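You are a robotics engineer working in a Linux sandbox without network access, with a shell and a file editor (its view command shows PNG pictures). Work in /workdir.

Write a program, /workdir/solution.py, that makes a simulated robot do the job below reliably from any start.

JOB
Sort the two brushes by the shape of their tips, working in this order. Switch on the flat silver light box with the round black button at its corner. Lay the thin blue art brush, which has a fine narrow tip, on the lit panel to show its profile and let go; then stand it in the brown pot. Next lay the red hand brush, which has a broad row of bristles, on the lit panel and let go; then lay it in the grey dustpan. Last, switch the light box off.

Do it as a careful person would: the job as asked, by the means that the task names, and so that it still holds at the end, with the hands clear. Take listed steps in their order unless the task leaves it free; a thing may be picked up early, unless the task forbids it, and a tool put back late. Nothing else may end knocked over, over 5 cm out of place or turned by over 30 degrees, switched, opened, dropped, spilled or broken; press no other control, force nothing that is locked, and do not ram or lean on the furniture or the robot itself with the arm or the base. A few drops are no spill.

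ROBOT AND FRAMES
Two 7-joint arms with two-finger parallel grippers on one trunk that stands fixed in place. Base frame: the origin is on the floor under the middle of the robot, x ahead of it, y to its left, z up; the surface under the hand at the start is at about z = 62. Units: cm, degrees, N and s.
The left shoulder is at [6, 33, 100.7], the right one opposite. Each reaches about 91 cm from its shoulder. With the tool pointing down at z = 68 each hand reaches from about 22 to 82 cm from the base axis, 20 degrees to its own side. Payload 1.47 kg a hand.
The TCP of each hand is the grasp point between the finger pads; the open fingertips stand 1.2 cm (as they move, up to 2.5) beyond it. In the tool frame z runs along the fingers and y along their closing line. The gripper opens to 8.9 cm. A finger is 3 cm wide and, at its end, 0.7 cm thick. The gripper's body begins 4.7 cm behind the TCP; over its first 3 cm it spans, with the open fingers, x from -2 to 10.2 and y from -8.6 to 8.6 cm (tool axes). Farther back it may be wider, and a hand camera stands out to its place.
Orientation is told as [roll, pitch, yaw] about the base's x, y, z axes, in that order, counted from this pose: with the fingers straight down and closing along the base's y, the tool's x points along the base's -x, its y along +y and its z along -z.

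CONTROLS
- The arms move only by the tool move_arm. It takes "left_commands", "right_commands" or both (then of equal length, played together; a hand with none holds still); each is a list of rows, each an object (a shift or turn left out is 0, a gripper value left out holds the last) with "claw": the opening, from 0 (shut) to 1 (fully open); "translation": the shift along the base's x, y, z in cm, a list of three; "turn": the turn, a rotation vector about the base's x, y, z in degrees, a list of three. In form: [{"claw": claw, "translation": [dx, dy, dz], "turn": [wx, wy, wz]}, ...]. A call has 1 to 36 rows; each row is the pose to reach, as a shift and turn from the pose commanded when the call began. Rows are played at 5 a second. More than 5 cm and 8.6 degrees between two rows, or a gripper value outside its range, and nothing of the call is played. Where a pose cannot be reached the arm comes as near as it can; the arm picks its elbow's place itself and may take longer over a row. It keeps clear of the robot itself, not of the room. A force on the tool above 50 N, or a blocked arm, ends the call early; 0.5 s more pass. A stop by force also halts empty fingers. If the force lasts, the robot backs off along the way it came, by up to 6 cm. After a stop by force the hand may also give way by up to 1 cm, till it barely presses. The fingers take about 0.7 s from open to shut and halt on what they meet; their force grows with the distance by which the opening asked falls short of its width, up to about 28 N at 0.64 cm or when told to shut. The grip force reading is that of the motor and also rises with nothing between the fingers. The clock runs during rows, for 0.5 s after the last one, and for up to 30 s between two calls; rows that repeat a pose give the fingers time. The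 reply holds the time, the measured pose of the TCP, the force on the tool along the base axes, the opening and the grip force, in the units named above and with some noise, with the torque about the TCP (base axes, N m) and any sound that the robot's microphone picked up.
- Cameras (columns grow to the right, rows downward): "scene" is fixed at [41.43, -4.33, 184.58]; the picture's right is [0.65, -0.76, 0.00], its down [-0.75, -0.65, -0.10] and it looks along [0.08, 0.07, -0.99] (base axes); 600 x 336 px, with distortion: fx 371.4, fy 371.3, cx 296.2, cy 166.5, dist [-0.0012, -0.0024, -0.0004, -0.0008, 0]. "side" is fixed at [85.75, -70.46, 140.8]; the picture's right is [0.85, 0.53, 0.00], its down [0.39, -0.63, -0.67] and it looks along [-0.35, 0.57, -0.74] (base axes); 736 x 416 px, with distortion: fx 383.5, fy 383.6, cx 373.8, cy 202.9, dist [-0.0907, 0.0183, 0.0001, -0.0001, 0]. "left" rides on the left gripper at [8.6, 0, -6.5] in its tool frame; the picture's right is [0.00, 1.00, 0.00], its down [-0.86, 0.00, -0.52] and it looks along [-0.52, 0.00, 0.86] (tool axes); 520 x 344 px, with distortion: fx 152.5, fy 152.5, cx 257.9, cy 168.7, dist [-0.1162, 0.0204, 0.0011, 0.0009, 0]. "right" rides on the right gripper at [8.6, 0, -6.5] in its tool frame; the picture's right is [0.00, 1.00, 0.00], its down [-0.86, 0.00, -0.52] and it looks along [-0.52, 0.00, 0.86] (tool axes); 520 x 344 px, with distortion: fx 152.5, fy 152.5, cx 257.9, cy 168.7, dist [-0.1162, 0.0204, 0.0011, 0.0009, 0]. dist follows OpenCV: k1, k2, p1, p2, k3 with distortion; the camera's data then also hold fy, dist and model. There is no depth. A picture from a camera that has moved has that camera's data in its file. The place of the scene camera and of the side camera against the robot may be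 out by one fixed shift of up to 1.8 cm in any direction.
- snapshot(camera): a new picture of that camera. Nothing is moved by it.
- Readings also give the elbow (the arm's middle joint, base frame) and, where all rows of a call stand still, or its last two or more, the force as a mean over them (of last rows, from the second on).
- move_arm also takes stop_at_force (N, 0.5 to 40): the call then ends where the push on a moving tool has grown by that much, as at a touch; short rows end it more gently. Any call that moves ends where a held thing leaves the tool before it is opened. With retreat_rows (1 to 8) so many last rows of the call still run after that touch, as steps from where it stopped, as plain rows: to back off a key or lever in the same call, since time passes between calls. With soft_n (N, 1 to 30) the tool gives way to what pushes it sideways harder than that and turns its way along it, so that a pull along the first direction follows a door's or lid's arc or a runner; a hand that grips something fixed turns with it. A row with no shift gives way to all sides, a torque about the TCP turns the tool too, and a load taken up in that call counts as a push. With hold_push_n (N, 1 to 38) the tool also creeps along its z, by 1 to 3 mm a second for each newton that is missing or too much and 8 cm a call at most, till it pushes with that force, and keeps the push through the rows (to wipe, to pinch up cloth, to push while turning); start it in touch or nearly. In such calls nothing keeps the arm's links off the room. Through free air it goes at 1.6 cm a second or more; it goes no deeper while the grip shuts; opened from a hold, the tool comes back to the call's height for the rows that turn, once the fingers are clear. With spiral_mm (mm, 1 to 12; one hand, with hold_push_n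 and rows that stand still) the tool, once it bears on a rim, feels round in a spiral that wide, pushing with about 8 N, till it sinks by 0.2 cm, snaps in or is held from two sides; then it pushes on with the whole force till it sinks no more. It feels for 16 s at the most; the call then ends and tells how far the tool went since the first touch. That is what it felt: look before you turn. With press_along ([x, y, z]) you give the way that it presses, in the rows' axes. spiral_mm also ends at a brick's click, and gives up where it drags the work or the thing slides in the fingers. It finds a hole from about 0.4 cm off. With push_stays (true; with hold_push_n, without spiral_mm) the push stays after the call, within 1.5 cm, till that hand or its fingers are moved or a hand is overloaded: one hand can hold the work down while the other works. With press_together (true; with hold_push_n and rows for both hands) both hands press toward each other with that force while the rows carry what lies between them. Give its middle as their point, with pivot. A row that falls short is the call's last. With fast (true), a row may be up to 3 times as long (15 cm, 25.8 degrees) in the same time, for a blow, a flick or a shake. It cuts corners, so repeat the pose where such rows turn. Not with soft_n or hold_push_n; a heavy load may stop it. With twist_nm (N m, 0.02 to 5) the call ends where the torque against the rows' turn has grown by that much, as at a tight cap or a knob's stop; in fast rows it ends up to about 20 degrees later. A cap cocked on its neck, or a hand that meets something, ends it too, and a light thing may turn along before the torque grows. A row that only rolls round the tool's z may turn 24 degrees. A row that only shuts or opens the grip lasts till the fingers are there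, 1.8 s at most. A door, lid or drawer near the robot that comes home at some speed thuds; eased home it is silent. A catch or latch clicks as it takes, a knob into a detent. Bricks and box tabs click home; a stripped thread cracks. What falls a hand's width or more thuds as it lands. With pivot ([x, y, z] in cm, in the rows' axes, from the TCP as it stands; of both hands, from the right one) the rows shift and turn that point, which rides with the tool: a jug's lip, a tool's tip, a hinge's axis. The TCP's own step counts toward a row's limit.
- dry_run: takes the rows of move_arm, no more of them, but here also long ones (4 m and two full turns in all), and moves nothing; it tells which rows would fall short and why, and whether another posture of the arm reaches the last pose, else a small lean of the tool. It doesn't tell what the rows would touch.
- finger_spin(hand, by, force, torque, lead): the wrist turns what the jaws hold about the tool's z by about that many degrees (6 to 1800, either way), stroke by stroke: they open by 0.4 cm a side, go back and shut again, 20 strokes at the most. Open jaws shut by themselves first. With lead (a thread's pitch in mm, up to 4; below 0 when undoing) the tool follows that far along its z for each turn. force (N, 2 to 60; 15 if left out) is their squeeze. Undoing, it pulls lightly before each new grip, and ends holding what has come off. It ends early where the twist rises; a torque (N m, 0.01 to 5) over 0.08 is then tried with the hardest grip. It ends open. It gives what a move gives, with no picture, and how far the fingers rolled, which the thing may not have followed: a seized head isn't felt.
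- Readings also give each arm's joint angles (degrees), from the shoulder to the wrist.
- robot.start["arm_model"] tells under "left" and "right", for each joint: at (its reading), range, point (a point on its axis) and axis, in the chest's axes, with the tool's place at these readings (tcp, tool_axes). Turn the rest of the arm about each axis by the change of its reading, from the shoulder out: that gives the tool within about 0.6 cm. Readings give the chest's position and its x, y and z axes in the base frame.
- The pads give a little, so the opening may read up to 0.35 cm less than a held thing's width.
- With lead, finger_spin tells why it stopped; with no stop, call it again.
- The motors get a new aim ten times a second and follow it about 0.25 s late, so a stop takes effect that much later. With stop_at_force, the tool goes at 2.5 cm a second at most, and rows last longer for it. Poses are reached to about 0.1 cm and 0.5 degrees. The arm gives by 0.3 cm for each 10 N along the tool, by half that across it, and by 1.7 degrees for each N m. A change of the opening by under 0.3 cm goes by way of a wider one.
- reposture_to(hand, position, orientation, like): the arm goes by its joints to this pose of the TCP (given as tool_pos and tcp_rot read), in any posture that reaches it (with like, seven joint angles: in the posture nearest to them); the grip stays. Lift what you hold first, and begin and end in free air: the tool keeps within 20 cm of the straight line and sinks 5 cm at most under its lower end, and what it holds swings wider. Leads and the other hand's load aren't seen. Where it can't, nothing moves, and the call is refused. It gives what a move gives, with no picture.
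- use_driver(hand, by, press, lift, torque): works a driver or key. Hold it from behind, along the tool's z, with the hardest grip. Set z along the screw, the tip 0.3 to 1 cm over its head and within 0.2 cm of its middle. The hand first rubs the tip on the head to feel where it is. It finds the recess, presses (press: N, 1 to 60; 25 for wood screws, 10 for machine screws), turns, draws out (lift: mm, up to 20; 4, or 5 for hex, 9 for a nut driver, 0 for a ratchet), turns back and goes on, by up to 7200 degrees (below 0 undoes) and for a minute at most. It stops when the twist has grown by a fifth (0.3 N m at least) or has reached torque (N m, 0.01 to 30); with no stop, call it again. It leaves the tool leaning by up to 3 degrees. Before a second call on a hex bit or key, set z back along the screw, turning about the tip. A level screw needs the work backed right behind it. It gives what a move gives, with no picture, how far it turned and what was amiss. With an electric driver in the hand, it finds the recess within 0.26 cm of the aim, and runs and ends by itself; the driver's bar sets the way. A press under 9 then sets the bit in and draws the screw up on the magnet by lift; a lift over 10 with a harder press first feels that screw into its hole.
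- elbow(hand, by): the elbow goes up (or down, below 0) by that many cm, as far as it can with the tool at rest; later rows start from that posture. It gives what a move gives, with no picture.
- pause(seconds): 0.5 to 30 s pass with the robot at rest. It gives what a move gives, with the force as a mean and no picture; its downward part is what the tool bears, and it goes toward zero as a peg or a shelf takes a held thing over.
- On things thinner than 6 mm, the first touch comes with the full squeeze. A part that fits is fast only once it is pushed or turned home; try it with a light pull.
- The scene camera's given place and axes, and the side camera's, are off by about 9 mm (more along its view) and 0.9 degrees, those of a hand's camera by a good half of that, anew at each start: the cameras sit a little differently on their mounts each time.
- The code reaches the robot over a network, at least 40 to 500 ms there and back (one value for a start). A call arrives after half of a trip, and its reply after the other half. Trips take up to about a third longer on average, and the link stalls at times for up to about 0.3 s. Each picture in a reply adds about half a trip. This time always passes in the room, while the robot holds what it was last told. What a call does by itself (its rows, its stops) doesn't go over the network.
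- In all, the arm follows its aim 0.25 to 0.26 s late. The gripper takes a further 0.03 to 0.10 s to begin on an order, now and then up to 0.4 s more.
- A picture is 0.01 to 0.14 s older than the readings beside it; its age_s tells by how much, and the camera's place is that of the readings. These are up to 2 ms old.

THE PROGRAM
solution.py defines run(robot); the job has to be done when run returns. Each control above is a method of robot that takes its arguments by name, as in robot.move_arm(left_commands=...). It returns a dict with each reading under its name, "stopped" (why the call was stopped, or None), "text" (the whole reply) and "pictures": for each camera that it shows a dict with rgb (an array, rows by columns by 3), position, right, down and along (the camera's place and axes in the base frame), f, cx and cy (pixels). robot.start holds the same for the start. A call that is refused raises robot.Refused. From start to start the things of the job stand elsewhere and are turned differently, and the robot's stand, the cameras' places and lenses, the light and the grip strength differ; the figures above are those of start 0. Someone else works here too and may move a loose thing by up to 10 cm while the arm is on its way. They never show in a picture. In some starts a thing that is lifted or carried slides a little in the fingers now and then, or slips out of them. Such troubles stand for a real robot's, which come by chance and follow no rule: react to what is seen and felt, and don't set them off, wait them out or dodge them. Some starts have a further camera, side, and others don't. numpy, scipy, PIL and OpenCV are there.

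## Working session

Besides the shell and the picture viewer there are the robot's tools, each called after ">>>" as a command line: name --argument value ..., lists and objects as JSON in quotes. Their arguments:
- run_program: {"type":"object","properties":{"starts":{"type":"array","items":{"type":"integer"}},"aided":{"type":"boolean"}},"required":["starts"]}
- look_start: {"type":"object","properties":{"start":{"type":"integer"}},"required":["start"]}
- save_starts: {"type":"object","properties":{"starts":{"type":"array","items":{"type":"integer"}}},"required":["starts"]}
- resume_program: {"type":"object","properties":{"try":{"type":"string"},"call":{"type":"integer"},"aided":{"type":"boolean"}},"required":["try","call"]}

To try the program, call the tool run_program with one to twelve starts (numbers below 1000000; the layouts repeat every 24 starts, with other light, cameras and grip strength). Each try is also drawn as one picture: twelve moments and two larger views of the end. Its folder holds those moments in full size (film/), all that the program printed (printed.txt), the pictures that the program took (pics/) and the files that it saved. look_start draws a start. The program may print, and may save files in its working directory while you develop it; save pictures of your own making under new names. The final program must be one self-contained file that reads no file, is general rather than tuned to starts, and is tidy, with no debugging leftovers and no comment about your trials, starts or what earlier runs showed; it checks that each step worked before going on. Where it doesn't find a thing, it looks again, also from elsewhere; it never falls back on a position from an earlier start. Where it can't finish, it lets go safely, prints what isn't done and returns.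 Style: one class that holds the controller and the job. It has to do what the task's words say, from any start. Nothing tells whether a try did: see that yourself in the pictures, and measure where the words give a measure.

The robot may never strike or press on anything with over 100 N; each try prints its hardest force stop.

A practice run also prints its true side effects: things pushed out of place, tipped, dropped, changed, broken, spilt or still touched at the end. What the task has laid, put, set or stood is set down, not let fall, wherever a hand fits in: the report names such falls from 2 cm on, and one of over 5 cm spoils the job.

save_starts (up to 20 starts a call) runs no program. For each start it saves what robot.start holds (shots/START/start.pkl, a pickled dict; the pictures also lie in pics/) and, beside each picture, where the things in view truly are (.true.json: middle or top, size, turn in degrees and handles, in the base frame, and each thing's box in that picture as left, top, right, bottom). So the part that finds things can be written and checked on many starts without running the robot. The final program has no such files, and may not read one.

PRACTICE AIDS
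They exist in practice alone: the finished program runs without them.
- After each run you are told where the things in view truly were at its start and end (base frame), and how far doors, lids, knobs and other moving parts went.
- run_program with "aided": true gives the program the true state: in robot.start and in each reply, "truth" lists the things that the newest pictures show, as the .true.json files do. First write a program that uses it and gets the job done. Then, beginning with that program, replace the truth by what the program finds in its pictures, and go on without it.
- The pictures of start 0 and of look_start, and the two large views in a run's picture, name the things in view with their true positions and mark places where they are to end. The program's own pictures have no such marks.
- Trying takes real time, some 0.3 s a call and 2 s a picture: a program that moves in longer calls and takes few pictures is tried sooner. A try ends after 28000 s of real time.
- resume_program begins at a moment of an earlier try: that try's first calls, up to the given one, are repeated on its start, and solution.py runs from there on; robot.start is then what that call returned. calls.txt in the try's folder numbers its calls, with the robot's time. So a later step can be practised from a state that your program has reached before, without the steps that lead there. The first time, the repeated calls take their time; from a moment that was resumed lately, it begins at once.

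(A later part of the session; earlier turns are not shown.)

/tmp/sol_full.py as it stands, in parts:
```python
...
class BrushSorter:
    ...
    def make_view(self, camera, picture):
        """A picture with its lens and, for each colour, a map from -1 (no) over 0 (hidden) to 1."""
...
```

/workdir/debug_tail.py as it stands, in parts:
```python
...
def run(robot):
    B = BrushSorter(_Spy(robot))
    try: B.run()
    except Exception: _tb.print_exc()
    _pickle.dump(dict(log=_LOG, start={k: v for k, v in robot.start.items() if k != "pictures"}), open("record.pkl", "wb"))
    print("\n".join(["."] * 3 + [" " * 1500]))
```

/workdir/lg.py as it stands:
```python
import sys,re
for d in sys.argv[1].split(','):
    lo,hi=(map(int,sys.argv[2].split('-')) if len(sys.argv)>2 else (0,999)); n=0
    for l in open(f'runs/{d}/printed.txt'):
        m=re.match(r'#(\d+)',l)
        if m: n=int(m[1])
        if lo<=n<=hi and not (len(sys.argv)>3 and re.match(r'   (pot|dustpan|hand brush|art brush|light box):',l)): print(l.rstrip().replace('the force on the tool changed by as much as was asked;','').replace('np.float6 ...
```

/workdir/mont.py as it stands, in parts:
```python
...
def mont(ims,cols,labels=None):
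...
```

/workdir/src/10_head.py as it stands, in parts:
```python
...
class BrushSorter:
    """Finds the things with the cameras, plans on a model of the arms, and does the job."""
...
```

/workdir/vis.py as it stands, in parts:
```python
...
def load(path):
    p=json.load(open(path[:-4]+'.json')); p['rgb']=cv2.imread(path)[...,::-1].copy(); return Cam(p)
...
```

>>> run_program --starts '[4,5,6,7,8,9,10,11,12,13,14,15]' --aided true

```text
start 4: the program ran to its end; ended at 37 s after 19 calls; force stops 0; side effects: none; picture: runs/013_start4/film.png
truly, at the start (base frame, cm): art brush middle [47.8, 23.1, 62.5], turned -43.0 degrees; light box top top [77.9, 5.0, 64.2], turned -90.0 degrees; brush water pot middle [53.7, 37.9, 66.2], turned -107.0 degrees; hand brush middle [51.0, -1.9, 65.9], turned -90.0 degrees; dustpan middle [57.0, -34.6, 65.2], turned 16.0 degrees
truly, at the end (base frame, cm): art brush middle [47.8, 23.1, 62.5], turned -43.0 degrees; light box top top [77.9, 5.0, 64.2], turned -90.0 degrees; brush water pot middle [53.7, 37.9, 66.2], turned -107.0 degrees; hand brush middle [51.0, -1.9, 65.9], turned -90.0 degrees; dustpan middle [57.0, -34.6, 65.2], turned 16.0 degrees; fixative sprayer trigger middle [19.5, -70.7, 98.0], turned to -0.0 degrees (shut 0.0, open 20.0); fixative sprayer middle [21.0, -68.0, 91.2], turned 60.0 degrees
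truly, parts that move: top plan chest drawer slides from 0 (shut) to 613 (open) mm: 0 at the start, 0 to 0 on the way, 0 at the end; second plan chest drawer slides from 0 (shut) to 613 (open) mm: 0 at the start, 0 to 0 on the way, 0 at the end; light box power button slides from 0 (shut) to 2 (open) mm: -0 at the start, -0 to -0 on the way, -0 at the end; fixative sprayer trigger turns from 0 (shut) to 20 (open) degrees: -0 at the start, -0 to -0 on the way, -0 at the end
se [ 48.8  22.   62.  317.4]  d1.5 sc [0.18] 
   light box: False [77.8  4.4 62.   0.1]  dinf sc [-0.0, 0.07] 
Trying again: the light box is no longer where it was
#17 move r t33 p[63.86, -12.0, 84.87] r[0.2, 0.1, -14.9] F[1.2, 0.1, -0.3] w0.0 q[15, 35, 6, 88, -4, 57, -143] 
#18 snap right
   pot: False [53.9 37.9 62.   0. ]  d1.8 sc [0.13] 
   dustpan: False [ 56.1 -34.2  62.   15.4]  d3.2 sc [0.11] 
   hand brush: True [ 51.4  -1.9  62.  269.7]  d1.1 sc [0.92] err [ 0.4 -0. ] -0 tilt 0
   art brush: False [ 48.8  22.   62.  317.4]  d1.5 sc [0.18] 
   light box: False [77.8  4.4 62.   0.1]  dinf sc [-0.01, 0.09] 
Trying again: the light box is no longer where it was
#19 move r t37 p[36.93, -32.95, 109.67] r[0.3, 0.1, -27.9] F[0.7, 0.7, 0.5] w8.85 q[4, -32, -3, 125, -1, 87, -150] 
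Not done: switch the light box on; lay the art brush on the lit panel; stand the art brush in the pot; lay the hand brush on the lit panel; lay the hand brush in the dustpan; switch the light box off
.
.
.

start 5: the program ran to its end; ended at 111 s after 52 calls; force stops 0; side effects: none; picture: runs/013_start5/film.png
truly, at the start (base frame, cm): light box power button middle [58.0, -6.5, 64.2], slid to -0.0 (shut 0.0, open 0.2); art brush middle [39.4, 19.4, 62.5], turned -84.0 degrees; light box top top [72.9, 10.0, 64.2], turned -90.0 degrees; brush water pot middle [42.5, 41.5, 66.2], turned -96.0 degrees; hand brush middle [45.9, -12.1, 65.9], turned 112.0 degrees; dustpan middle [76.8, -31.7, 65.2], turned 174.0 degrees; light box middle [72.0, 10.0, 63.1], turned -90.0 degrees
truly, at the end (base frame, cm): light box power button middle [58.0, -6.5, 64.2], slid to -0.0 (shut 0.0, open 0.2); art brush middle [73.8, 7.8, 64.7], turned -123.0 degrees; light box top top [72.9, 10.0, 64.2], turned -90.0 degrees; brush water pot middle [42.5, 41.5, 66.2], turned -96.0 degrees; hand brush middle [45.9, -12.1, 65.9], turned 112.0 degrees; dustpan middle [76.8, -31.7, 65.2], turned 174.0 degrees; fixative sprayer middle [16.0, -63.0, 91.2], turned 60.0 degrees; cotton rag middle [38.5, -66.4, 80.3], its own corners [[26.5, -55.3, 80.3], [27.0, -76.9, 80.4], [48.9, -76.6, 80.3], [48.5, -55.1, 80.5]], 100% lying open
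truly, parts that move: light box power button slides from 0 (shut) to 2 (open) mm: -0 at the start, -0 to 1.4 on the way, -0 at the end; top plan chest drawer slides from 0 (shut) to 613 (open) mm: 0 at the start, 0 to 0 on the way, 0 at the end; second plan chest drawer slides from 0 (shut) to 613 (open) mm: 0 at the start, 0 to 0 on the way, 0 at the end; desk lamp switch slides from 0 (shut) to 2 (open) mm: -0 at the start, -0 to -0 on the way, -0 at the end
93.81] r[-0.1, 11.0, 126.5] F[-0.2, -1.0, -0.6] w8.86 q[16, 10, 1, 112, 8, 49, -42] 
#40 move l t108 p[37.01, 32.95, 109.68] r[-0.2, 0.1, 28.1] F[1.4, -0.6, -0.1] w8.86 q[15, -33, -10, 125, -6, 88, -146] 
#41 snap scene
#42 snap left
#43 snap right
   art brush: False [ 70.3  13.5  64.2 224.8]  dinf sc [0.04, -0.1, -0.02] 
Trying again: the art brush was not found
#44 snap scene
#45 snap left
#46 snap right
   art brush: False [ 70.3  13.5  64.2 224.8]  dinf sc [0.11, -0.1, -0.03] 
Trying again: the art brush was not found
#47 snap scene
#48 snap left
#49 snap right
   art brush: False [ 70.3  13.5  64.2 224.8]  dinf sc [0.11, -0.08, -0.02] 
Trying again: the art brush was not found
#50 snap scene
#51 snap left
#52 snap right
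   art brush: False [ 70.3  13.5  64.2 224.8]  dinf sc [0.11, -0.1, -0.02] 
Trying again: the art brush was not found
Not done: stand the art brush in the pot; lay the hand brush on the lit panel; lay the hand brush in the dustpan; switch the light box off
.
.
.

start 6: the program ran to its end; ended at 127 s after 48 calls; force stops 0; side effects: brush is still touched; picture: runs/013_start6/film.png
truly, at the start (base frame, cm): light box power button middle [63.0, -16.5, 64.2], slid to -0.0 (shut 0.0, open 0.2); art brush middle [50.8, 26.9, 62.5], turned -1.0 degrees; light box top top [77.9, 0.0, 64.2], turned -90.0 degrees; brush water pot middle [56.5, 40.5, 66.2], turned -5.0 degrees; hand brush middle [54.3, 4.4, 65.9], turned -99.0 degrees; dustpan middle [60.6, -40.3, 65.2], turned 12.0 degrees; light box middle [77.0, 0.0, 63.1], turned -90.0 degrees
truly, at the end (base frame, cm): light box power button middle [63.0, -16.5, 64.2], slid to -0.0 (shut 0.0, open 0.2); art brush middle [35.1, 31.5, 106.1], turned 28.0 degrees; light box top top [77.9, 0.0, 64.2], turned -90.0 degrees; brush water pot middle [56.5, 40.5, 66.2], turned -5.0 degrees; hand brush middle [54.3, 4.4, 65.9], turned -99.0 degrees; dustpan middle [60.6, -40.3, 65.2], turned 12.0 degrees
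truly, parts that move: light box power button slides from 0 (shut) to 2 (open) mm: -0 at the start, -0 to 1.3 on the way, -0 at the end; top plan chest drawer slides from 0 (shut) to 613 (open) mm: 0 at the start, 0 to 0 on the way, 0 at the end; second plan chest drawer slides from 0 (shut) to 613 (open) mm: 0 at the start, 0 to 0 on the way, 0 at the end; third plan chest drawer slides from 0 (shut) to 613 (open) mm: 0 at the start, 0 to 0 on the way, 0 at the end; fourth plan chest drawer slides from 0 (shut) to 613 (open) mm: 0 at the start, 0 to 0 on the way, 0 at the end
 sc [0.0] 
   pot: False [56.5 40.1 62.   0. ]  dinf sc [0.29] 
Trying again: the pot is no longer where it was
   plan_ending ['pot'] -> (np.float64(0.23131422573935984), array([56.6, 40.8, 75.6, 75. , 56. ]))   (0.0s)
#45 move l t117 p[56.67, 40.87, 87.08] r[-0.4, -55.9, 75.3] F[-0.3, 0.6, -0.4] w0.9 q[48, 22, -41, 124, -59, 50, -51] 
#46 snap left
   in hand: off [ 1.8 -0.   0.7] tilt 78
   dustpan: False [ 59.9 -40.1  62.   10.9]  d1.3 sc [0.0] 
   hand brush: False [ 54.8   5.   62.  263.5]  d1.5 sc [0.0] 
   pot: False [56.5 40.1 62.   0. ]  dinf sc [0.28] 
Trying again: the pot is no longer where it was
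#47 move l t122 p[66.86, 36.82, 109.55] r[0.0, -22.4, 46.4] F[-0.3, 0.3, 0.1] w0.9 q[26, 15, -28, 85, -10, 66, -131] 
#48 move l t127 p[36.98, 32.54, 109.59] r[-0.3, 0.0, 27.4] F[0.3, -0.1, 0.7] w0.9 q[22, -34, -15, 125, -8, 88, -142] 
Not done: stand the art brush in the pot; lay the hand brush on the lit panel; lay the hand brush in the dustpan; switch the light box off
.
.
.

start 7: the program ran to its end; ended at 125 s after 48 calls; force stops 0; side effects: brush is still touched; picture: runs/013_start7/film.png
truly, at the start (base frame, cm): light box power button middle [58.0, -11.5, 64.2], slid to -0.0 (shut 0.0, open 0.2); art brush middle [44.1, 23.6, 62.5], turned 47.0 degrees; light box top top [72.9, 5.0, 64.2], turned -90.0 degrees; brush water pot middle [41.9, 38.5, 66.2], turned -84.0 degrees; hand brush middle [46.0, -1.9, 65.9], turned -90.0 degrees; dustpan middle [73.1, -35.6, 65.2], turned -2.0 degrees
truly, at the end (base frame, cm): light box power button middle [58.0, -11.5, 64.2], slid to -0.0 (shut 0.0, open 0.2); art brush middle [36.7, 33.1, 107.0], turned 28.0 degrees; light box top top [72.9, 5.0, 64.2], turned -90.0 degrees; brush water pot middle [41.9, 38.5, 66.2], turned -84.0 degrees; hand brush middle [46.0, -1.9, 65.9], turned -90.0 degrees; dustpan middle [73.1, -35.6, 65.2], turned -2.0 degrees
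truly, parts that move: light box power button slides from 0 (shut) to 2 (open) mm: -0 at the start, -0 to 1.2 on the way, -0 at the end; top plan chest drawer slides from 0 (shut) to 613 (open) mm: 0 at the start, 0 to 0 on the way, 0 at the end; second plan chest drawer slides from 0 (shut) to 613 (open) mm: 0 at the start, 0 to 0 on the way, 0 at the end; third plan chest drawer slides from 0 (shut) to 613 (open) mm: 0 at the start, 0 to 0 on the way, 0 at the end; desk lamp switch slides from 0 (shut) to 2 (open) mm: -0 at the start, -0 to -0 on the way, -0 at the end
0 sc [0.0] 
   pot: False [42.  38.9 62.   0. ]  dinf sc [0.35] 
Trying again: the pot is no longer where it was
   plan_ending ['pot'] -> (np.float64(0.2427744303067726), array([ 41.8,  39.6,  75.6, 105. ,  56. ]))   (0.0s)
#45 move l t115 p[41.84, 39.49, 87.09] r[0.3, -55.9, 104.7] F[-0.7, 0.0, -0.3] w0.85 q[26, 11, -9, 131, -45, 79, -33] 
#46 snap left
   in hand: off [-0. -0.  0.] tilt 78
   dustpan: False [ 72.5 -35.3  62.  357.3]  d1.3 sc [0.0] 
   hand brush: False [ 47.   -2.   62.  274.5]  d1.0 sc [0.0] 
   pot: False [42.  38.9 62.   0. ]  dinf sc [0.36] 
Trying again: the pot is no longer where it was
#47 move l t120 p[49.46, 19.0, 109.75] r[0.4, -39.0, 81.6] F[0.3, -0.8, 0.2] w0.85 q[34, 6, 2, 93, -34, 100, -62] 
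#48 move l t125 p[37.1, 33.28, 109.75] r[0.1, 0.1, 28.3] F[0.1, -0.4, -0.5] w0.85 q[25, -34, -18, 124, -10, 89, -141] 
Not done: stand the art brush in the pot; lay the hand brush on the lit panel; lay the hand brush in the dustpan; switch the light box off
.
.
.

start 8: the program ran to its end; ended at 146 s after 56 calls; force stops 0; side effects: brush is still touched; picture: runs/013_start8/film.png
truly, at the start (base frame, cm): art brush middle [48.5, 20.3, 62.5], turned -52.0 degrees; light box top top [77.9, 10.0, 64.2], turned -90.0 degrees; brush water pot middle [59.4, 37.4, 66.2], turned -174.0 degrees; hand brush middle [48.1, -6.8, 65.9], turned -92.0 degrees; dustpan middle [71.5, -26.9, 65.2], turned -174.0 degrees
truly, at the end (base frame, cm): art brush middle [35.9, 32.3, 106.6], turned 28.0 degrees; light box top top [77.9, 10.0, 64.2], turned -90.0 degrees; brush water pot middle [59.4, 37.4, 66.2], turned -174.0 degrees; hand brush middle [48.1, -6.8, 65.9], turned -92.0 degrees; dustpan middle [71.5, -26.9, 65.2], turned -174.0 degrees; fixative sprayer trigger middle [19.5, -65.7, 98.0], turned to -0.0 degrees (shut 0.0, open 20.0); fixative sprayer middle [21.0, -63.0, 91.2], turned 60.0 degrees; cotton rag middle [43.5, -66.4, 80.3], its own corners [[31.5, -55.3, 80.3], [32.0, -76.9, 80.4], [53.9, -76.6, 80.3], [53.5, -55.1, 80.5]], 100% lying open
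truly, parts that move: top plan chest drawer slides from 0 (shut) to 613 (open) mm: 0 at the start, 0 to 0 on the way, 0 at the end; second plan chest drawer slides from 0 (shut) to 613 (open) mm: 0 at the start, 0 to 0 on the way, 0 at the end; light box power button slides from 0 (shut) to 2 (open) mm: -0 at the start, -0 to 1.3 on the way, -0 at the end; third plan chest drawer slides from 0 (shut) to 613 (open) mm: 0 at the start, 0 to 0 on the way, 0 at the end; fixative sprayer trigger turns from 0 (shut) to 20 (open) degrees: -0 at the start, -0 to -0 on the way, -0 at the end; fourth plan chest drawer slides from 0 (shut) to 613 (open) mm: 0 at the start, 0 to 0 on the way, 0 at the end; desk lamp switch slides from 0 (shut) to 2 (open) mm: -0 at the start, -0 to -0 on the way, -0 at the end
] 
   pot: False [59.8 37.2 62.   0. ]  dinf sc [0.29] 
Trying again: the pot is no longer where it was
   plan_ending ['pot'] -> (np.float64(0.19545898086459118), array([60.1, 37.7, 75.6, 60. , 56. ]))   (0.0s)
#53 move l t136 p[60.09, 37.85, 87.07] r[-0.3, -56.1, 60.5] F[-0.3, -0.3, 0.2] w0.92 q[24, 18, -14, 124, -78, 49, -48] 
#54 snap left
   in hand: off [ 0.7 -0.1  0.3] tilt 78
   dustpan: False [ 72.3 -27.3  62.  185.4]  d1.4 sc [0.0] 
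   hand brush: False [ 48.9  -3.7  62.  272.3]  d1.3 sc [0.0] 
   pot: False [59.8 37.2 62.   0. ]  dinf sc [0.29] 
Trying again: the pot is no longer where it was
#55 move l t141 p[53.12, 27.48, 109.67] r[-0.3, -39.9, 51.0] F[-0.1, 0.3, -0.3] w0.92 q[32, -13, -8, 119, -44, 68, -90] 
#56 move l t146 p[36.86, 32.79, 109.69] r[0.0, -0.3, 27.4] F[-0.7, -0.2, -1.0] w0.92 q[33, -36, -22, 125, -13, 89, -138] 
Not done: stand the art brush in the pot; lay the hand brush on the lit panel; lay the hand brush in the dustpan; switch the light box off
.
.
.

start 9: the program ran to its end; ended at 142 s after 51 calls; force stops 0; side effects: brush is still touched; picture: runs/013_start9/film.png
truly, at the start (base frame, cm): light box power button middle [58.0, -6.5, 64.2], slid to -0.0 (shut 0.0, open 0.2); art brush middle [37.5, 4.2, 62.5], turned 90.0 degrees; light box top top [72.9, 10.0, 64.2], turned -90.0 degrees; brush water pot middle [50.9, 49.8, 66.2], turned 131.0 degrees; hand brush middle [46.0, 3.1, 65.9], turned -90.0 degrees; dustpan middle [81.6, -30.4, 65.2], turned 162.0 degrees; paper blending stump middle [66.0, 43.0, 62.7], turned -90.0 degrees; light box middle [72.0, 10.0, 63.1], turned -90.0 degrees; desk lamp middle [80.5, 40.0, 84.8], turned -65.0 degrees; top plan chest drawer middle [65.5, 7.0, 53.2], slid to 0.0 (shut 0.0, open 61.3)
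truly, at the end (base frame, cm): art brush middle [34.7, 31.8, 106.0], turned 28.0 degrees; light box top top [72.9, 10.0, 64.2], turned -90.0 degrees; brush water pot middle [50.9, 49.8, 66.2], turned 131.0 degrees; hand brush middle [46.0, 3.1, 65.9], turned -90.0 degrees; dustpan middle [81.6, -30.4, 65.2], turned 162.0 degrees; fixative sprayer trigger middle [14.5, -65.7, 98.0], turned to -0.0 degrees (shut 0.0, open 20.0); fixative sprayer middle [16.0, -63.0, 91.2], turned 60.0 degrees; cotton rag middle [38.5, -66.4, 80.3], its own corners [[26.5, -55.3, 80.3], [27.0, -76.9, 80.4], [48.9, -76.6, 80.3], [48.5, -55.1, 80.5]], 100% lying open
truly, parts that move: light box power button slides from 0 (shut) to 2 (open) mm: -0 at the start, -0 to 1.4 on the way, -0 at the end; top plan chest drawer slides from 0 (shut) to 613 (open) mm: 0 at the start, 0 to 0 on the way, 0 at the end; fixative sprayer trigger turns from 0 (shut) to 20 (open) degrees: -0 at the start, -0 to -0 on the way, -0 at the end; second plan chest drawer slides from 0 (shut) to 613 (open) mm: 0 at the start, 0 to 0 on the way, 0 at the end; third plan chest drawer slides from 0 (shut) to 613 (open) mm: 0 at the start, 0 to 0 on the way, 0 at the end; desk lamp switch slides from 0 (shut) to 2 (open) mm: -0 at the start, -0 to -0 on the way, -0 at the end
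]  d1.2 sc [0.0] 
   pot: False [51.  49.7 62.   0. ]  dinf sc [0.21] 
Trying again: the pot is no longer where it was
   plan_ending ['pot'] -> (np.float64(0.10036483366013595), array([51.3, 50.7, 77.1, 75. , 56. ]))   (0.0s)
#48 move l t133 p[51.39, 50.69, 88.6] r[0.1, -55.9, 75.1] F[0.0, -0.3, 0.1] w0.81 q[-13, 7, 10, 136, -81, 54, -46] 
#49 snap left
   in hand: off [0.9 0.1 0.4] tilt 78
   dustpan: False [ 82.  -30.6  62.  161.9]  d1.6 sc [0.0] 
   hand brush: False [ 45.3   4.9  62.  266.8]  d1.2 sc [0.0] 
   pot: False [51.  49.7 62.   0. ]  dinf sc [0.21] 
Trying again: the pot is no longer where it was
#50 move l t138 p[48.8, 34.12, 109.72] r[0.2, -45.5, 66.3] F[-0.3, 0.6, 0.0] w0.81 q[-3, -19, 20, 124, -41, 72, -84] 
#51 move l t142 p[37.1, 33.08, 109.72] r[-0.1, 0.1, 28.0] F[-0.3, -0.4, 0.7] w0.81 q[7, -32, -5, 125, -2, 87, -149] 
Not done: stand the art brush in the pot; lay the hand brush on the lit panel; lay the hand brush in the dustpan; switch the light box off
.
.
.

start 10: the program ran to its end; ended at 119 s after 45 calls; force stops 0; side effects: brush is still touched; picture: runs/013_start10/film.png
truly, at the start (base frame, cm): art brush middle [40.6, 29.9, 62.5], turned -87.0 degrees; light box top top [72.9, 10.0, 64.2], turned -90.0 degrees; brush water pot middle [41.9, 52.7, 66.2], turned 157.0 degrees; hand brush middle [46.0, 3.1, 65.9], turned -90.0 degrees; dustpan middle [64.2, -27.0, 65.2], turned 0.0 degrees; paper blending stump middle [66.0, 43.0, 62.7], turned -90.0 degrees
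truly, at the end (base frame, cm): art brush middle [34.8, 32.1, 106.0], turned 28.0 degrees; light box top top [72.9, 10.0, 64.2], turned -90.0 degrees; brush water pot middle [41.9, 52.7, 66.2], turned 157.0 degrees; hand brush middle [46.0, 3.1, 65.9], turned -90.0 degrees; dustpan middle [64.2, -27.0, 65.2], turned 0.0 degrees; fixative sprayer trigger middle [14.5, -65.7, 98.0], turned to -0.0 degrees (shut 0.0, open 20.0); fixative sprayer middle [16.0, -63.0, 91.2], turned 60.0 degrees; cotton rag middle [38.5, -66.4, 80.3], its own corners [[26.5, -55.3, 80.3], [27.0, -76.9, 80.4], [48.9, -76.6, 80.3], [48.5, -55.1, 80.5]], 100% lying open
truly, parts that move: fixative sprayer trigger turns from 0 (shut) to 20 (open) degrees: -0 at the start, -0 to -0 on the way, -0 at the end; top plan chest drawer slides from 0 (shut) to 613 (open) mm: 0 at the start, 0 to 0 on the way, 0 at the end; second plan chest drawer slides from 0 (shut) to 613 (open) mm: 0 at the start, 0 to 0 on the way, 0 at the end; light box power button slides from 0 (shut) to 2 (open) mm: -0 at the start, -0 to 1.3 on the way, -0 at the end; third plan chest drawer slides from 0 (shut) to 613 (open) mm: 0 at the start, 0 to 0 on the way, 0 at the end; fourth plan chest drawer slides from 0 (shut) to 613 (open) mm: 0 at the start, 0 to 0 on the way, 0 at the end
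   dustpan: False [ 63.9 -26.9  62.   -0.8]  d1.3 sc [0.0] 
   hand brush: False [ 46.4   5.1  62.  273.4]  d1.3 sc [0.0] 
   pot: False [41.8 52.8 62.   0. ]  dinf sc [0.34] 
Trying again: the pot is no longer where it was
   plan_ending ['pot'] -> (np.float64(0.8151453114781613), array([ 41.5,  53.3,  75.6, 120. ,  56. ]))   (0.0s)
#43 move l t113 p[41.53, 53.38, 87.07] r[-0.3, -56.1, 120.2] F[-0.2, -0.1, -0.8] w0.89 q[36, 20, -43, 127, -40, 69, -43] 
#44 snap left
   in hand: off [2.  0.  0.8] tilt 78
   dustpan: False [ 63.9 -26.9  62.   -0.8]  d1.3 sc [0.0] 
   hand brush: False [ 46.4   5.1  62.  273.4]  d1.3 sc [0.0] 
   pot: False [41.8 52.8 62.   0. ]  dinf sc [0.33] 
Trying again: the pot is no longer where it was
#45 move l t119 p[36.95, 33.22, 109.63] r[-0.2, 0.0, 28.1] F[0.6, 0.0, -0.1] w0.89 q[44, -40, -29, 124, -18, 91, -132] 
Not done: stand the art brush in the pot; lay the hand brush on the lit panel; lay the hand brush in the dustpan; switch the light box off
.
.
.

start 11: the program ran to its end; ended at 126 s after 51 calls; force stops 0; side effects: brush is still touched; picture: runs/013_start11/film.png
truly, at the start (base frame, cm): light box power button middle [58.0, -6.5, 64.2], slid to -0.0 (shut 0.0, open 0.2); art brush middle [51.7, 15.5, 62.5], turned 87.0 degrees; light box top top [72.9, 10.0, 64.2], turned -90.0 degrees; brush water pot middle [41.4, 53.3, 66.2], turned -18.0 degrees; hand brush middle [46.0, 3.1, 65.9], turned -90.0 degrees; dustpan middle [61.6, -30.8, 65.2], turned -3.0 degrees
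truly, at the end (base frame, cm): light box power button middle [58.0, -6.5, 64.2], slid to -0.0 (shut 0.0, open 0.2); art brush middle [36.2, 32.6, 106.7], turned 28.0 degrees; light box top top [72.9, 10.0, 64.2], turned -90.0 degrees; brush water pot middle [41.4, 53.3, 66.2], turned -18.0 degrees; hand brush middle [46.0, 3.1, 65.9], turned -90.0 degrees; dustpan middle [61.6, -30.8, 65.2], turned -3.0 degrees; fixative sprayer trigger middle [14.5, -65.7, 98.0], turned to -0.0 degrees (shut 0.0, open 20.0); fixative sprayer middle [16.0, -63.0, 91.2], turned 60.0 degrees; cotton rag middle [38.5, -66.4, 80.3], its own corners [[26.5, -55.3, 80.3], [27.0, -76.9, 80.4], [48.9, -76.6, 80.3], [48.5, -55.1, 80.5]], 100% lying open
truly, parts that move: light box power button slides from 0 (shut) to 2 (open) mm: -0 at the start, -0 to 1.2 on the way, -0 at the end; fixative sprayer trigger turns from 0 (shut) to 20 (open) degrees: -0 at the start, -0 to -0 on the way, -0 at the end; top plan chest drawer slides from 0 (shut) to 613 (open) mm: 0 at the start, 0 to 0 on the way, 0 at the end; third plan chest drawer slides from 0 (shut) to 613 (open) mm: 0 at the start, 0 to 0 on the way, 0 at the end; fourth plan chest drawer slides from 0 (shut) to 613 (open) mm: 0 at the start, 0 to 0 on the way, 0 at the end
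d0.9 sc [0.0] 
   pot: False [41.4 53.5 62.   0. ]  dinf sc [0.23] 
Trying again: the pot is no longer where it was
   plan_ending ['pot'] -> (np.float64(0.6391853604704432), array([41.4, 54.1, 75.6, 90. , 56. ]))   (0.0s)
#48 move l t117 p[41.39, 54.21, 87.02] r[-0.7, -55.9, 90.7] F[0.4, -0.9, 0.1] w0.91 q[-35, 0, 28, 146, -75, 58, -40] 
#49 snap left
   in hand: off [0.5 0.  0.2] tilt 78
   dustpan: False [ 61.7 -31.4  62.  356.7]  d1.8 sc [0.0] 
   hand brush: False [ 46.8   3.7  62.  274.7]  d0.9 sc [0.0] 
   pot: False [41.4 53.5 62.   0. ]  dinf sc [0.23] 
Trying again: the pot is no longer where it was
#50 move l t121 p[48.25, 43.61, 109.74] r[-0.6, -38.4, 71.8] F[0.2, 0.4, -0.9] w0.91 q[-23, -22, 22, 126, -31, 63, -99] 
#51 move l t126 p[36.99, 33.0, 109.68] r[-0.1, 0.2, 28.1] F[-0.4, 0.3, -0.1] w0.91 q[-9, -32, 6, 125, 4, 88, -156] 
Not done: stand the art brush in the pot; lay the hand brush on the lit panel; lay the hand brush in the dustpan; switch the light box off
.
.
.

start 12: the program ran to its end; ended at 137 s after 55 calls; force stops 0; side effects: brush is still touched; picture: runs/013_start12/film.png
truly, at the start (base frame, cm): light box power button middle [58.0, -16.5, 64.2], slid to -0.0 (shut 0.0, open 0.2); art brush middle [41.5, 6.3, 62.5], turned -93.0 degrees; light box top top [72.9, 0.0, 64.2], turned -90.0 degrees; brush water pot middle [48.2, 19.1, 66.2], turned 80.0 degrees; hand brush middle [46.0, -6.9, 65.9], turned -90.0 degrees; dustpan middle [67.2, -40.9, 65.2], turned 0.0 degrees
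truly, at the end (base frame, cm): light box power button middle [58.0, -16.5, 64.2], slid to -0.0 (shut 0.0, open 0.2); art brush middle [34.7, -31.8, 106.0], turned -28.0 degrees; light box top top [72.9, 0.0, 64.2], turned -90.0 degrees; brush water pot middle [48.2, 19.1, 66.2], turned 80.0 degrees; hand brush middle [46.0, -6.9, 65.9], turned -90.0 degrees; dustpan middle [67.2, -40.9, 65.2], turned 0.0 degrees
truly, parts that move: light box power button slides from 0 (shut) to 2 (open) mm: -0 at the start, -0 to 1.4 on the way, -0 at the end; top plan chest drawer slides from 0 (shut) to 613 (open) mm: 0 at the start, 0 to 0 on the way, 0 at the end; second plan chest drawer slides from 0 (shut) to 613 (open) mm: 0 at the start, 0 to 0 on the way, 0 at the end; third plan chest drawer slides from 0 (shut) to 613 (open) mm: 0 at the start, 0 to 0 on the way, 0 at the end; desk lamp switch slides from 0 (shut) to 2 (open) mm: -0 at the start, -0 to -0 on the way, -0 at the end
sc [0.2] 
   pot: False [49.2 20.1 62.   0. ]  dinf sc [0.23] 
Trying again: the pot is no longer where it was
   plan_ending ['pot'] -> (np.float64(0.4635907721089649), array([49.8, 20.3, 75.6, 15. , 56. ]))   (0.0s)
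#52 move r t127 p[49.75, 20.22, 87.12] r[-0.3, -56.2, 15.2] F[-0.6, -0.2, -0.7] w0.88 q[108, 58, -62, 109, 0, 0, -116] 
#53 snap right
   in hand: off [2.  0.  0.9] tilt 79
   dustpan: False [ 66.9 -42.3  62.    0.2]  d3.0 sc [0.15] 
   hand brush: False [ 47.1  -6.1  62.  272.8]  d0.9 sc [0.2] 
   pot: False [49.2 20.1 62.   0. ]  dinf sc [0.23] 
Trying again: the pot is no longer where it was
#54 move r t132 p[61.0, -8.79, 99.46] r[0.1, -25.6, -8.2] F[-0.5, -0.7, 0.2] w0.88 q[81, 18, -58, 108, 1, 41, -146] 
#55 move r t137 p[36.99, -32.98, 109.71] r[0.1, -0.2, -27.8] F[0.3, 0.3, 0.2] w0.85 q[65, -49, -39, 123, -29, 98, -119] 
Not done: stand the art brush in the pot; lay the hand brush on the lit panel; lay the hand brush in the dustpan; switch the light box off
.
.
.

start 13: the program ran to its end; ended at 136 s after 49 calls; force stops 0; side effects: brush is still touched; picture: runs/013_start13/film.png
truly, at the start (base frame, cm): light box power button middle [53.0, -11.5, 64.2], slid to -0.0 (shut 0.0, open 0.2); art brush middle [34.3, 25.5, 62.5], turned -89.0 degrees; light box top top [67.9, 5.0, 64.2], turned -90.0 degrees; brush water pot middle [47.0, 44.7, 66.2], turned 112.0 degrees; hand brush middle [45.5, -0.1, 65.9], turned -81.0 degrees; dustpan middle [53.7, -31.9, 65.2], turned 4.0 degrees; paper blending stump middle [61.0, 38.0, 62.7], turned -90.0 degrees; desk lamp middle [75.5, 35.0, 84.8], turned -65.0 degrees; light box middle [67.0, 5.0, 63.1], turned -90.0 degrees
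truly, at the end (base frame, cm): light box power button middle [53.0, -11.5, 64.2], slid to -0.0 (shut 0.0, open 0.2); art brush middle [31.3, 29.8, 106.0], turned 28.0 degrees; light box top top [67.9, 5.0, 64.2], turned -90.0 degrees; brush water pot middle [46.7, 44.8, 66.2], turned 106.0 degrees; hand brush middle [45.4, -0.1, 65.9], turned -81.0 degrees; dustpan middle [53.7, -31.9, 65.2], turned 4.0 degrees
truly, parts that move: light box power button slides from 0 (shut) to 2 (open) mm: -0 at the start, -0 to 1.2 on the way, -0 at the end; top plan chest drawer slides from 0 (shut) to 613 (open) mm: 0 at the start, 0 to 0 on the way, 0 at the end; desk lamp switch slides from 0 (shut) to 2 (open) mm: -0 at the start, -0 to -0 on the way, -0 at the end
.6 sc [0.0] 
   pot: False [47.  44.3 62.   0. ]  dinf sc [0.33] 
Trying again: the pot is no longer where it was
   plan_ending ['pot'] -> (np.float64(0.6483790511068079), array([47.2, 44.9, 75.6, 75. , 56. ]))   (0.0s)
#46 move l t127 p[46.98, 44.96, 87.13] r[0.0, -56.0, 75.0] F[-0.7, -0.2, 0.5] w0.63 q[8, 2, -1, 144, -76, 58, -41] 
#47 snap left
   in hand: off [6.1 0.  0.9] tilt 66
   dustpan: False [ 53.9 -32.4  62.    4.2]  d2.0 sc [0.0] 
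   hand brush: False [ 45.5   1.4  62.  285.3]  d2.6 sc [0.0] 
   pot: False [47.  44.3 62.   0. ]  dinf sc [0.33] 
Trying again: the pot is no longer where it was
#48 move l t132 p[46.42, 31.06, 118.72] r[0.2, -52.7, 71.9] F[-0.1, 0.9, -0.6] w0.63 q[18, -15, 12, 110, -49, 96, -79] 
#49 move l t136 p[37.03, 32.84, 109.76] r[-0.1, -0.2, 27.8] F[0.4, -0.2, -0.4] w0.63 q[23, -34, -16, 125, -9, 88, -142] 
Not done: stand the art brush in the pot; lay the hand brush on the lit panel; lay the hand brush in the dustpan; switch the light box off
.
.
.

start 14: the program ran to its end; ended at 144 s after 51 calls; force stops 0; side effects: brush is still touched; picture: runs/013_start14/film.png
truly, at the start (base frame, cm): light box power button middle [53.0, -16.5, 64.2], slid to -0.0 (shut 0.0, open 0.2); art brush middle [37.8, 21.8, 62.5], turned -135.0 degrees; light box top top [67.9, 0.0, 64.2], turned -90.0 degrees; brush water pot middle [42.2, 38.3, 66.2], turned -36.0 degrees; hand brush middle [36.2, -18.7, 65.9], turned 80.0 degrees; dustpan middle [65.1, -37.2, 65.2], turned -6.0 degrees; light box middle [67.0, 0.0, 63.1], turned -90.0 degrees; paper blending stump middle [61.0, 33.0, 62.7], turned -90.0 degrees; desk lamp middle [75.5, 30.0, 84.8], turned -65.0 degrees; top plan chest drawer middle [60.5, -3.0, 53.2], slid to 0.0 (shut 0.0, open 61.3)
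truly, at the end (base frame, cm): light box power button middle [53.0, -16.5, 64.2], slid to -0.0 (shut 0.0, open 0.2); art brush middle [34.6, 31.7, 106.2], turned 28.0 degrees; light box top top [67.9, 0.0, 64.2], turned -90.0 degrees; brush water pot middle [42.2, 38.3, 66.2], turned -36.0 degrees; hand brush middle [36.2, -18.7, 65.9], turned 80.0 degrees; dustpan middle [65.1, -37.2, 65.2], turned -6.0 degrees
truly, parts that move: light box power button slides from 0 (shut) to 2 (open) mm: -0 at the start, -0 to 1.5 on the way, -0 at the end; top plan chest drawer slides from 0 (shut) to 613 (open) mm: 0 at the start, 0 to 0 on the way, 0 at the end; second plan chest drawer slides from 0 (shut) to 613 (open) mm: 0 at the start, 0 to 0 on the way, 0 at the end; third plan chest drawer slides from 0 (shut) to 613 (open) mm: 0 at the start, 0 to 0 on the way, 0 at the end
1.0 sc [0.0] 
   pot: False [42.2 38.1 62.   0. ]  dinf sc [0.29] 
Trying again: the pot is no longer where it was
   plan_ending ['pot'] -> (np.float64(0.17967539698668078), array([42.2, 39. , 77.1, 90. , 56. ]))   (0.0s)
#48 move l t132 p[42.12, 38.94, 88.64] r[0.5, -56.1, 89.6] F[0.0, -0.6, -0.1] w0.84 q[16, 2, 4, 140, -54, 74, -37] 
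#49 snap left
   in hand: off [ 0.8 -0.   0.3] tilt 78
   dustpan: False [ 63.7 -36.9  62.  353.7]  d1.5 sc [0.0] 
   hand brush: False [ 36.7 -19.   62.   77. ]  d1.0 sc [0.0] 
   pot: False [42.2 38.1 62.   0. ]  dinf sc [0.31] 
Trying again: the pot is no longer where it was
#50 move l t138 p[49.42, 18.59, 118.81] r[0.2, -43.9, 76.3] F[0.3, 0.0, -0.4] w0.84 q[26, 8, 16, 80, -43, 111, -71] 
#51 move l t143 p[36.86, 32.94, 109.82] r[-0.2, 0.1, 27.7] F[-0.4, -0.5, 0.0] w0.84 q[10, -33, -7, 125, -4, 88, -148] 
Not done: stand the art brush in the pot; lay the hand brush on the lit panel; lay the hand brush in the dustpan; switch the light box off
.
.
.

start 15: the program ran to its end; ended at 215 s after 79 calls; force stops 0; side effects: none; picture: runs/013_start15/film.png
truly, at the start (base frame, cm): light box power button middle [32.9, -49.1, 64.2], slid to -0.0 (shut 0.0, open 0.2); art brush middle [37.8, -15.8, 62.5], turned -129.0 degrees; light box top top [55.1, -48.0, 64.2], turned -135.0 degrees; brush water pot middle [69.9, -6.9, 66.2], turned 50.0 degrees; hand brush middle [31.2, -33.9, 65.9], turned -135.0 degrees; dustpan middle [33.4, -80.6, 65.2], turned -50.0 degrees; cotton rag middle [-23.3, -77.7, 80.3], its own corners [[-23.9, -61.4, 80.3], [-38.8, -77.0, 80.4], [-23.1, -92.3, 80.3], [-8.2, -76.8, 80.5]], 100% lying open
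truly, at the end (base frame, cm): light box power button middle [32.9, -49.1, 64.2], slid to -0.0 (shut 0.0, open 0.2); art brush middle [73.5, -7.9, 71.9], turned -12.0 degrees; light box top top [55.1, -48.0, 64.2], turned -135.0 degrees; brush water pot middle [69.9, -6.9, 66.2], turned 50.0 degrees; hand brush middle [41.2, -81.5, 66.3], turned -160.0 degrees; dustpan middle [33.4, -80.6, 65.2], turned -50.0 degrees
truly, parts that move: light box power button slides from 0 (shut) to 2 (open) mm: -0 at the start, -0 to 1.5 on the way, -0 at the end; top plan chest drawer slides from 0 (shut) to 613 (open) mm: 0 at the start, 0 to 0 on the way, 0 at the end; second plan chest drawer slides from 0 (shut) to 613 (open) mm: 0 at the start, 0 to 0 on the way, 0 at the end; third plan chest drawer slides from 0 (shut) to 613 (open) mm: 0 at the start, 0 to 0 on the way, 0 at the end; fourth plan chest drawer slides from 0 (shut) to 613 (open) mm: 0 at the start, 0 to 0 on the way, 0 at the end; desk lamp switch slides from 0 (shut) to 2 (open) mm: -0 at the start, -0 to -0 on the way, -0 at the end
-10, 158, -5, 41, -131] 
#74 snap right
   pot: False [69.3 -7.  62.   0. ]  d2.1 sc [0.04] 
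   dustpan: False [ 33.8 -80.4  62.  309.3]  d0.8 sc [0.26] 
   hand brush: False [ 42.  -81.4  62.  199. ]  d1.1 sc [0.23] 
   light box: True [ 54.8 -47.2  62.  314.2]  d1.2 sc [0.86, 1.0] err [0.4 0.2] -1 tilt 0
   lit [] -> True   (0.0s)
#75 move r t206 p[33.06, -48.75, 69.73] r[0.1, -0.4, -75.0] F[0.1, 0.2, 0.0] w0.0 q[-23, 15, -5, 160, 10, 6, -142] 
#76 move r t209 p[33.08, -48.88, 66.62] r[0.1, -0.4, -75.0] F[-0.5, -0.6, 2.4] w0.0 q[-28, 23, 0, 157, 11, -1, -143] stopped in row 12 (right hand): the force on the tool changed by as much as was asked; the commanded pose now  heard: click
#77 move r t212 p[33.01, -48.66, 84.74] r[0.0, 0.1, -75.0] F[0.0, 0.3, 0.7] w0.0 q[-20, -20, -11, 158, -6, 41, -131] 
#78 snap right
   lit [] -> False   (0.0s)
#79 move r t215 p[27.95, -54.87, 109.69] r[-0.3, 0.1, -73.1] F[-0.4, 0.9, -0.5] w8.85 q[-23, -34, -15, 125, -9, 88, -142] 
The job is done.
.
.
.
```

```bash
cd /workdir; sed -i 's/" " \* 1500/" " * 2600/' debug_tail.py
cat > rp.py <<'E'
# replay harness: recorded snapshots with the state at that moment
import sys,glob,pickle,json,types,copy,os,numpy as np,cv2
src=''.join(open(f).read() for f in sorted(glob.glob('/workdir/src/*.py')))
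M=types.ModuleType('m'); exec(src,M.__dict__)
np.set_printoptions(precision=1,suppress=True,linewidth=220)
NAMES={"art brush":"art brush","hand brush":"hand brush","pot":"brush water pot","dustpan":"dustpan","light box":"light box"}
class R:
    Refused=KeyError
    def __init__(s,st): s.start=st
def pic(f):
    j=json.load(open(f[:-4]+'.json')); j['rgb']=cv2.imread(f)[...,::-1].copy(); return j
def shots(run):
    rec=pickle.load(open(f'/workdir/runs/{run}/record.pkl','rb'))
    fs=[f for f in sorted(glob.glob(f'/workdir/runs/{run}/pics/*.png')) if not os.path.basename(f).startswith('000_')]
    B0=M.BrushSorter(R(rec['start']))
    for f,e in zip(fs,rec['log']):
        e['file']=f; e['run']=run
        def make(e=e,f=f):
            B=copy.copy(B0); B.rays=B0.rays; B.readings=dict(e['readings'])
            for k,v in copy.deepcopy(e['state']).items():
                if k=='solids': v={**v,**M.SOLIDS}
                setattr(B,k,v)
            p=pic(f); return B,B.make_view(e['camera'],p),p
        e['make']=make
        yield e
def true_pose(e,name):
    T=e['truth'].get(NAMES[name])
    if not T or not T.get('centre'): return None
    return np.array([*T['centre'],T['yaw']+90*(name=='light box'),T.get('tilt',0)])
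def runs(pats): return [os.path.basename(os.path.dirname(f)) for p in pats for f in sorted(glob.glob(f'/workdir/runs/{p}/record.pkl'))]
E
cat runs/013_start4/pics/006_scene.json | head -c 600; echo; python3 lg.py 013_start4 0-8 | cut -c1-150; python3 lg.py 013_start5 20-40 | grep -v "pot:\|dustpan:\|hand brush:" | cut -c1-170;  python3 lg.py 013_start13 27-42 | grep -v "dustpan:\|hand brush:" | cut -c1-170
```

```text
   light box: True [77.8  4.4 62.   0.1]  d3.0 sc [0.99, 0.19, 0.74, 0.18, 0.16, 0.16]
   pot: True [53.9 37.9 62.   0. ]  d1.8 sc [0.58, 0.65, 0.57] err [0.2 0. ] 0 tilt 0
   dustpan: True [ 56.1 -34.2  62.   15.4]  d3.2 sc [0.81, 0.84, 0.36] err [-0.9  0.4] -1 tilt 0
   hand brush: True [ 51.   -1.7  62.  269.7]  d1.7 sc [1.0, 0.95, 1.0] err [0.  0.2] -0 tilt 0
   art brush: True [ 48.8  22.   62.  317.4]  d1.5 sc [0.1, 0.41, 0.18] err [ 1.  -1.1] 0 tilt 0
#1 repo l t5 p[46.08, 18.23, 98.19] r[-0.1, -0.1, 0.0] F[0.1, 0.1, 0.0] w8.86 q[21, -9, -1, 124, 0, 65, -160]
#2 move l t8 p[44.58, 17.19, 112.79] r[0.2, -28.1, -2.1] F[-0.4, -0.2, 0.6] w8.86 q[23, -32, 4, 129, -12, 57, -151]
#3 repo r t11 p[55.23, -21.99, 99.38] r[-0.2, 0.1, 0.0] F[-0.4, -0.6, 0.5] w8.88 q[12, 6, 0, 106, 0, 69, -167]
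#4 move r t14 p[44.64, -16.97, 112.64] r[0.3, -28.0, 1.9] F[-0.8, -0.9, -0.5] w8.88 q[20, -32, 6, 130, -9, 56, -153]
#5 snap scene
#6 snap left
#7 snap right
   find_lamp [] -> True [75.9 31.5 99.4  0. ]  (0.0s)
#8 move l t18 p[36.99, 32.96, 109.82] r[0.2, -0.1, 27.9] F[-0.3, 0.5, 0.5] w8.86 q[13, -33, -9, 125, -5, 88, -146]
#20 move l t51 p[39.83, 15.87, 73.31] r[-0.2, -20.0, 96.2] F[0.4, -0.4, -0.9] w3.0 q[34, 20, -1, 136, -24, 40, -30]
#21 move l t56 p[39.5, 18.77, 64.87] r[-0.2, -20.0, 96.2] F[-0.5, 0.0, 0.6] w3.0 q[34, 33, -6, 136, -31, 26, -25] stopped in row 23 (left hand):  the commanded pose now l
#22 move l t58 p[39.5, 18.76, 64.89] r[-0.1, -20.0, 96.2] F[-0.7, 0.3, 0.4] w0.92 q[34, 33, -6, 136, -31, 26, -25]
#23 move l t60 p[39.57, 18.72, 68.84] r[0.3, -20.1, 95.9] F[-0.3, 0.2, -0.6] w0.92 q[32, 26, -4, 138, -28, 32, -29]
   plan_ending ['light box'] -> ((1.927984581519063), array([ 72.4,  15.7,  67.1, 405. ,  20. ]))   (0.7s)
#24 move l t66 p[72.38, 15.65, 77.06] r[0.3, -20.0, 44.8] F[0.0, -0.5, -0.5] w0.92 q[15, 51, 6, 78, -32, 47, -96]
#25 snap left
   in hand: off [-0.7  0.   0.2] tilt 1
   light box: True [71.3  9.6 62.  -0. ]  d2.7 sc [0.38, 0.35] err [-0.7 -0.4] -0 tilt 0
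#26 move l t73 p[72.43, 15.65, 67.06] r[0.3, -20.0, 44.8] F[-0.4, -0.2, 0.2] w0.85 q[16, 63, 4, 73, -34, 40, -92] stopped in row 25 (left hand):  the commanded pose now l
#27 move l t74 p[72.42, 15.66, 67.06] r[0.3, -20.0, 44.8] F[-0.3, -0.5, -0.5] w2.95 q[16, 63, 4, 73, -34, 40, -92]
#28 move l t76 p[69.47, 12.82, 78.34] r[0.2, -20.0, 44.8] F[0.4, 0.2, 0.0] w2.95 q[17, 46, 7, 84, -33, 47, -92]
#29 snap left
   art brush: True [ 70.8  14.   64.2 224.2]  d0.6 sc [0.36] err [-2. -2.] -1 tilt 0
   plan_grasp ['art brush', 'pot'] -> ((2.122543456508295), 'left', array([  1.4,   0. ,   2.9,   0. , -22. ]))   (0.2s)
#30 move l t81 p[67.98, 11.36, 78.35] r[-0.2, 0.9, 134.7] F[0.9, 0.7, -0.1] w2.95 q[18, 48, 2, 78, -2, 54, -25]
#31 move l t85 p[66.59, 9.83, 78.2] r[0.0, 22.1, -135.7] F[-0.1, 0.0, -1.3] w2.95 q[51, 48, -31, 90, 2, 40, 73]
#32 snap left
   art brush: True [ 72.4  15.7  64.2 224.9]  d0.6 sc [0.36] err [-0.4 -0.3] -0 tilt 0
   plan_grasp ['art brush', 'pot'] -> ((2.1593596154549877), 'left', array([  2.9,   0. ,   2.9,   0. , -22. ]))   (0.2s)
#33 move l t88 p[67.14, 10.49, 78.21] r[0.0, 22.0, -135.2] F[0.9, -0.2, 1.3] w2.95 q[50, 48, -31, 90, 2, 40, 73]
#34 snap left
   art brush: True [ 72.4  15.6  64.2 224.8]  d0.6 sc [0.42] err [-0.4 -0.4] -0 tilt 0
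#35 move l t90 p[67.9, 11.19, 75.42] r[0.0, 22.0, -135.2] F[-0.6, 0.1, -0.3] w2.95 q[48, 52, -30, 88, 3, 38, 72]
#36 move l t96 p[70.28, 13.53, 67.09] r[0.0, 22.0, -135.2] F[0.7, 0.8, 0.8] w2.95 q[41, 64, -26, 80, 5, 32, 71] stopped in row 23 (left hand):  the commanded pose now l
#37 move l t97 p[70.27, 13.51, 67.08] r[0.0, 22.0, -135.2] F[0.5, 0.2, 0.2] w0.02 q[41, 64, -26, 80, 5, 32, 71]
Trying again: the art brush is not in the fingers
#38 move l t99 p[70.25, 13.5, 78.0] r[0.0, 22.0, -135.2] F[0.2, 0.1, 0.2] w0.02 q[44, 51, -29, 85, 2, 41, 69]
#39 move l t104 p[58.06, 15.4, 93.81] r[-0.1, 11.0, 126.5] F[-0.2, -1.0, -0.6] w8.86 q[16, 10, 1, 112, 8, 49, -42]
#40 move l t108 p[37.01, 32.95, 109.68] r[-0.2, 0.1, 28.1] F[1.4, -0.6, -0.1] w8.86 q[15, -33, -10, 125, -6, 88, -146]
#27 move r t72 p[36.93, -33.15, 109.62] r[0.1, -0.1, -28.5] F[-0.5, 0.1, 0.4] w8.86 q[31, -36, -21, 125, -12, 89, -138]
#28 move l t77 p[54.22, 8.43, 109.43] r[0.2, 5.2, 82.2] F[0.0, 0.4, -0.4] w2.97 q[17, 12, 9, 82, 3, 85, -72]
#29 move l t82 p[54.15, 8.48, 109.36] r[0.3, 16.6, -167.0] F[-0.4, -0.4, -0.1] w2.97 q[23, 2, 9, 98, -12, 68, 48]
#30 move l t86 p[62.39, -0.37, 78.22] r[0.3, 21.9, -118.9] F[-0.1, 0.5, -0.1] w2.97 q[34, 52, 5, 72, -29, 63, 113]
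#31 snap left
   pot: False [47.  44.3 62.   0. ]  d1.5 sc [0.05]
   art brush: True [ 65.5   4.6  64.2 241.7]  d0.6 sc [0.32] err [-0.7 -0.3] -0 tilt 0
#32 move l t88 p[63.1, 0.49, 75.23] r[0.2, 21.9, -118.4] F[0.5, 0.4, 0.0] w2.97 q[34, 55, 4, 71, -29, 60, 114]
#33 move l t94 p[64.71, 3.2, 67.09] r[0.1, 21.9, -118.4] F[-0.6, 0.0, 0.4] w2.97 q[32, 64, 2, 69, -30, 53, 114] stopped in row 22 (left hand):  the commanded pose now l
#34 move l t95 p[64.61, 3.21, 67.1] r[0.1, 21.9, -118.4] F[0.4, -0.7, -0.8] w0.63 q[32, 64, 2, 69, -30, 52, 114]
#35 move l t97 p[64.54, 3.18, 71.07] r[0.1, 21.9, -118.4] F[-1.1, 0.0, 0.2] w0.63 q[32, 59, 2, 72, -29, 55, 113]
   plan_ending ['pot'] -> ((2.5512575851148434), array([47.2, 44.9, 75.6, 75. , 56. ]))   (0.0s)
#36 move l t102 p[45.78, 6.76, 87.15] r[0.0, 0.7, -163.4] F[0.0, 0.6, -0.5] w0.63 q[25, 8, 9, 124, -2, 47, 52]
#37 move l t107 p[45.81, 6.71, 87.17] r[-0.4, -51.8, 84.2] F[0.4, 0.0, 0.0] w0.63 q[38, 37, 17, 90, -41, 99, -30]
#38 move l t112 p[47.05, 44.96, 87.21] r[-0.1, -56.0, 75.1] F[1.2, 0.2, 0.2] w0.63 q[8, 2, -2, 144, -76, 58, -41]
#39 snap left
   in hand: off [ 6.1 -0.1  1. ] tilt 67
   pot: False [47.  44.3 62.   0. ]  d1.5 sc [0.33]
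Trying again: the pot is no longer where it was
   plan_ending ['pot'] -> ((0.6500778467035733), array([47.2, 44.9, 75.6, 75. , 56. ]))   (0.0s)
#40 move l t116 p[47.03, 44.97, 87.17] r[0.0, -56.0, 75.1] F[-0.6, 0.0, 0.0] w0.63 q[8, 2, -2, 144, -76, 58, -41]
#41 snap left
   in hand: off [ 6.1 -0.   0.9] tilt 67
   pot: False [47.  44.3 62.   0. ]  dinf sc [0.34]
Trying again: the pot is no longer where it was
   plan_ending ['pot'] -> ((0.6505120965382308), array([47.2, 44.9, 75.6, 75. , 56. ]))   (0.0s)
#42 move l t119 p[47.14, 45.05, 87.13] r[0.0, -55.9, 75.1] F[-0.2, -1.4, 0.5] w0.63 q[8, 2, -2, 144, -76, 57, -41]cat: runs/013_start4/pics/006_scene.json: No such file or directory
```

```bash
cd /workdir; cat > mm.py <<'E'
# montage by run:call
import sys; from rp import *; from mont import mont
ims=[];labs=[]
for a in sys.argv[2:]:
    run,calls=a.split(':'); calls=[int(c) for c in calls.split(',')]
    for e in shots(run):
        if e['call'] in calls: ims.append(cv2.resize(cv2.imread(e['file']),(520,344))); labs.append(f"{run[4:]} #{e['call']} {e['camera']}")
cv2.imwrite('v/a.jpg',mont(ims,int(sys.argv[1]),labs),[1,88])
E
python3 mm.py 3 013_start4:7,10 013_start5:29,34,41,42 013_start13:31,39 013_start7:46;  python3 lg.py 013_start4 9-10 | cut -c1-150
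```

```text
#9 move r t22 p[63.78, -12.0, 84.74] r[0.2, 0.1, -14.9] F[0.1, -0.2, -0.2] w0.0 q[15, 35, 6, 89, -4, 57, -143]
#10 snap right
   pot: False [53.9 37.9 62.   0. ]  d1.8 sc [0.13]
   dustpan: False [ 56.1 -34.2  62.   15.4]  d3.2 sc [0.09]
   hand brush: True [ 51.3  -1.9  62.  269.8]  d1.1 sc [0.92] err [0.3 0. ] -0 tilt 0
   art brush: False [ 48.8  22.   62.  317.4]  d1.5 sc [0.18]
   light box: False [77.8  4.4 62.   0.1]  d3.0 sc [-0.02, 0.09]
Trying again: the light box is no longer where it was
```

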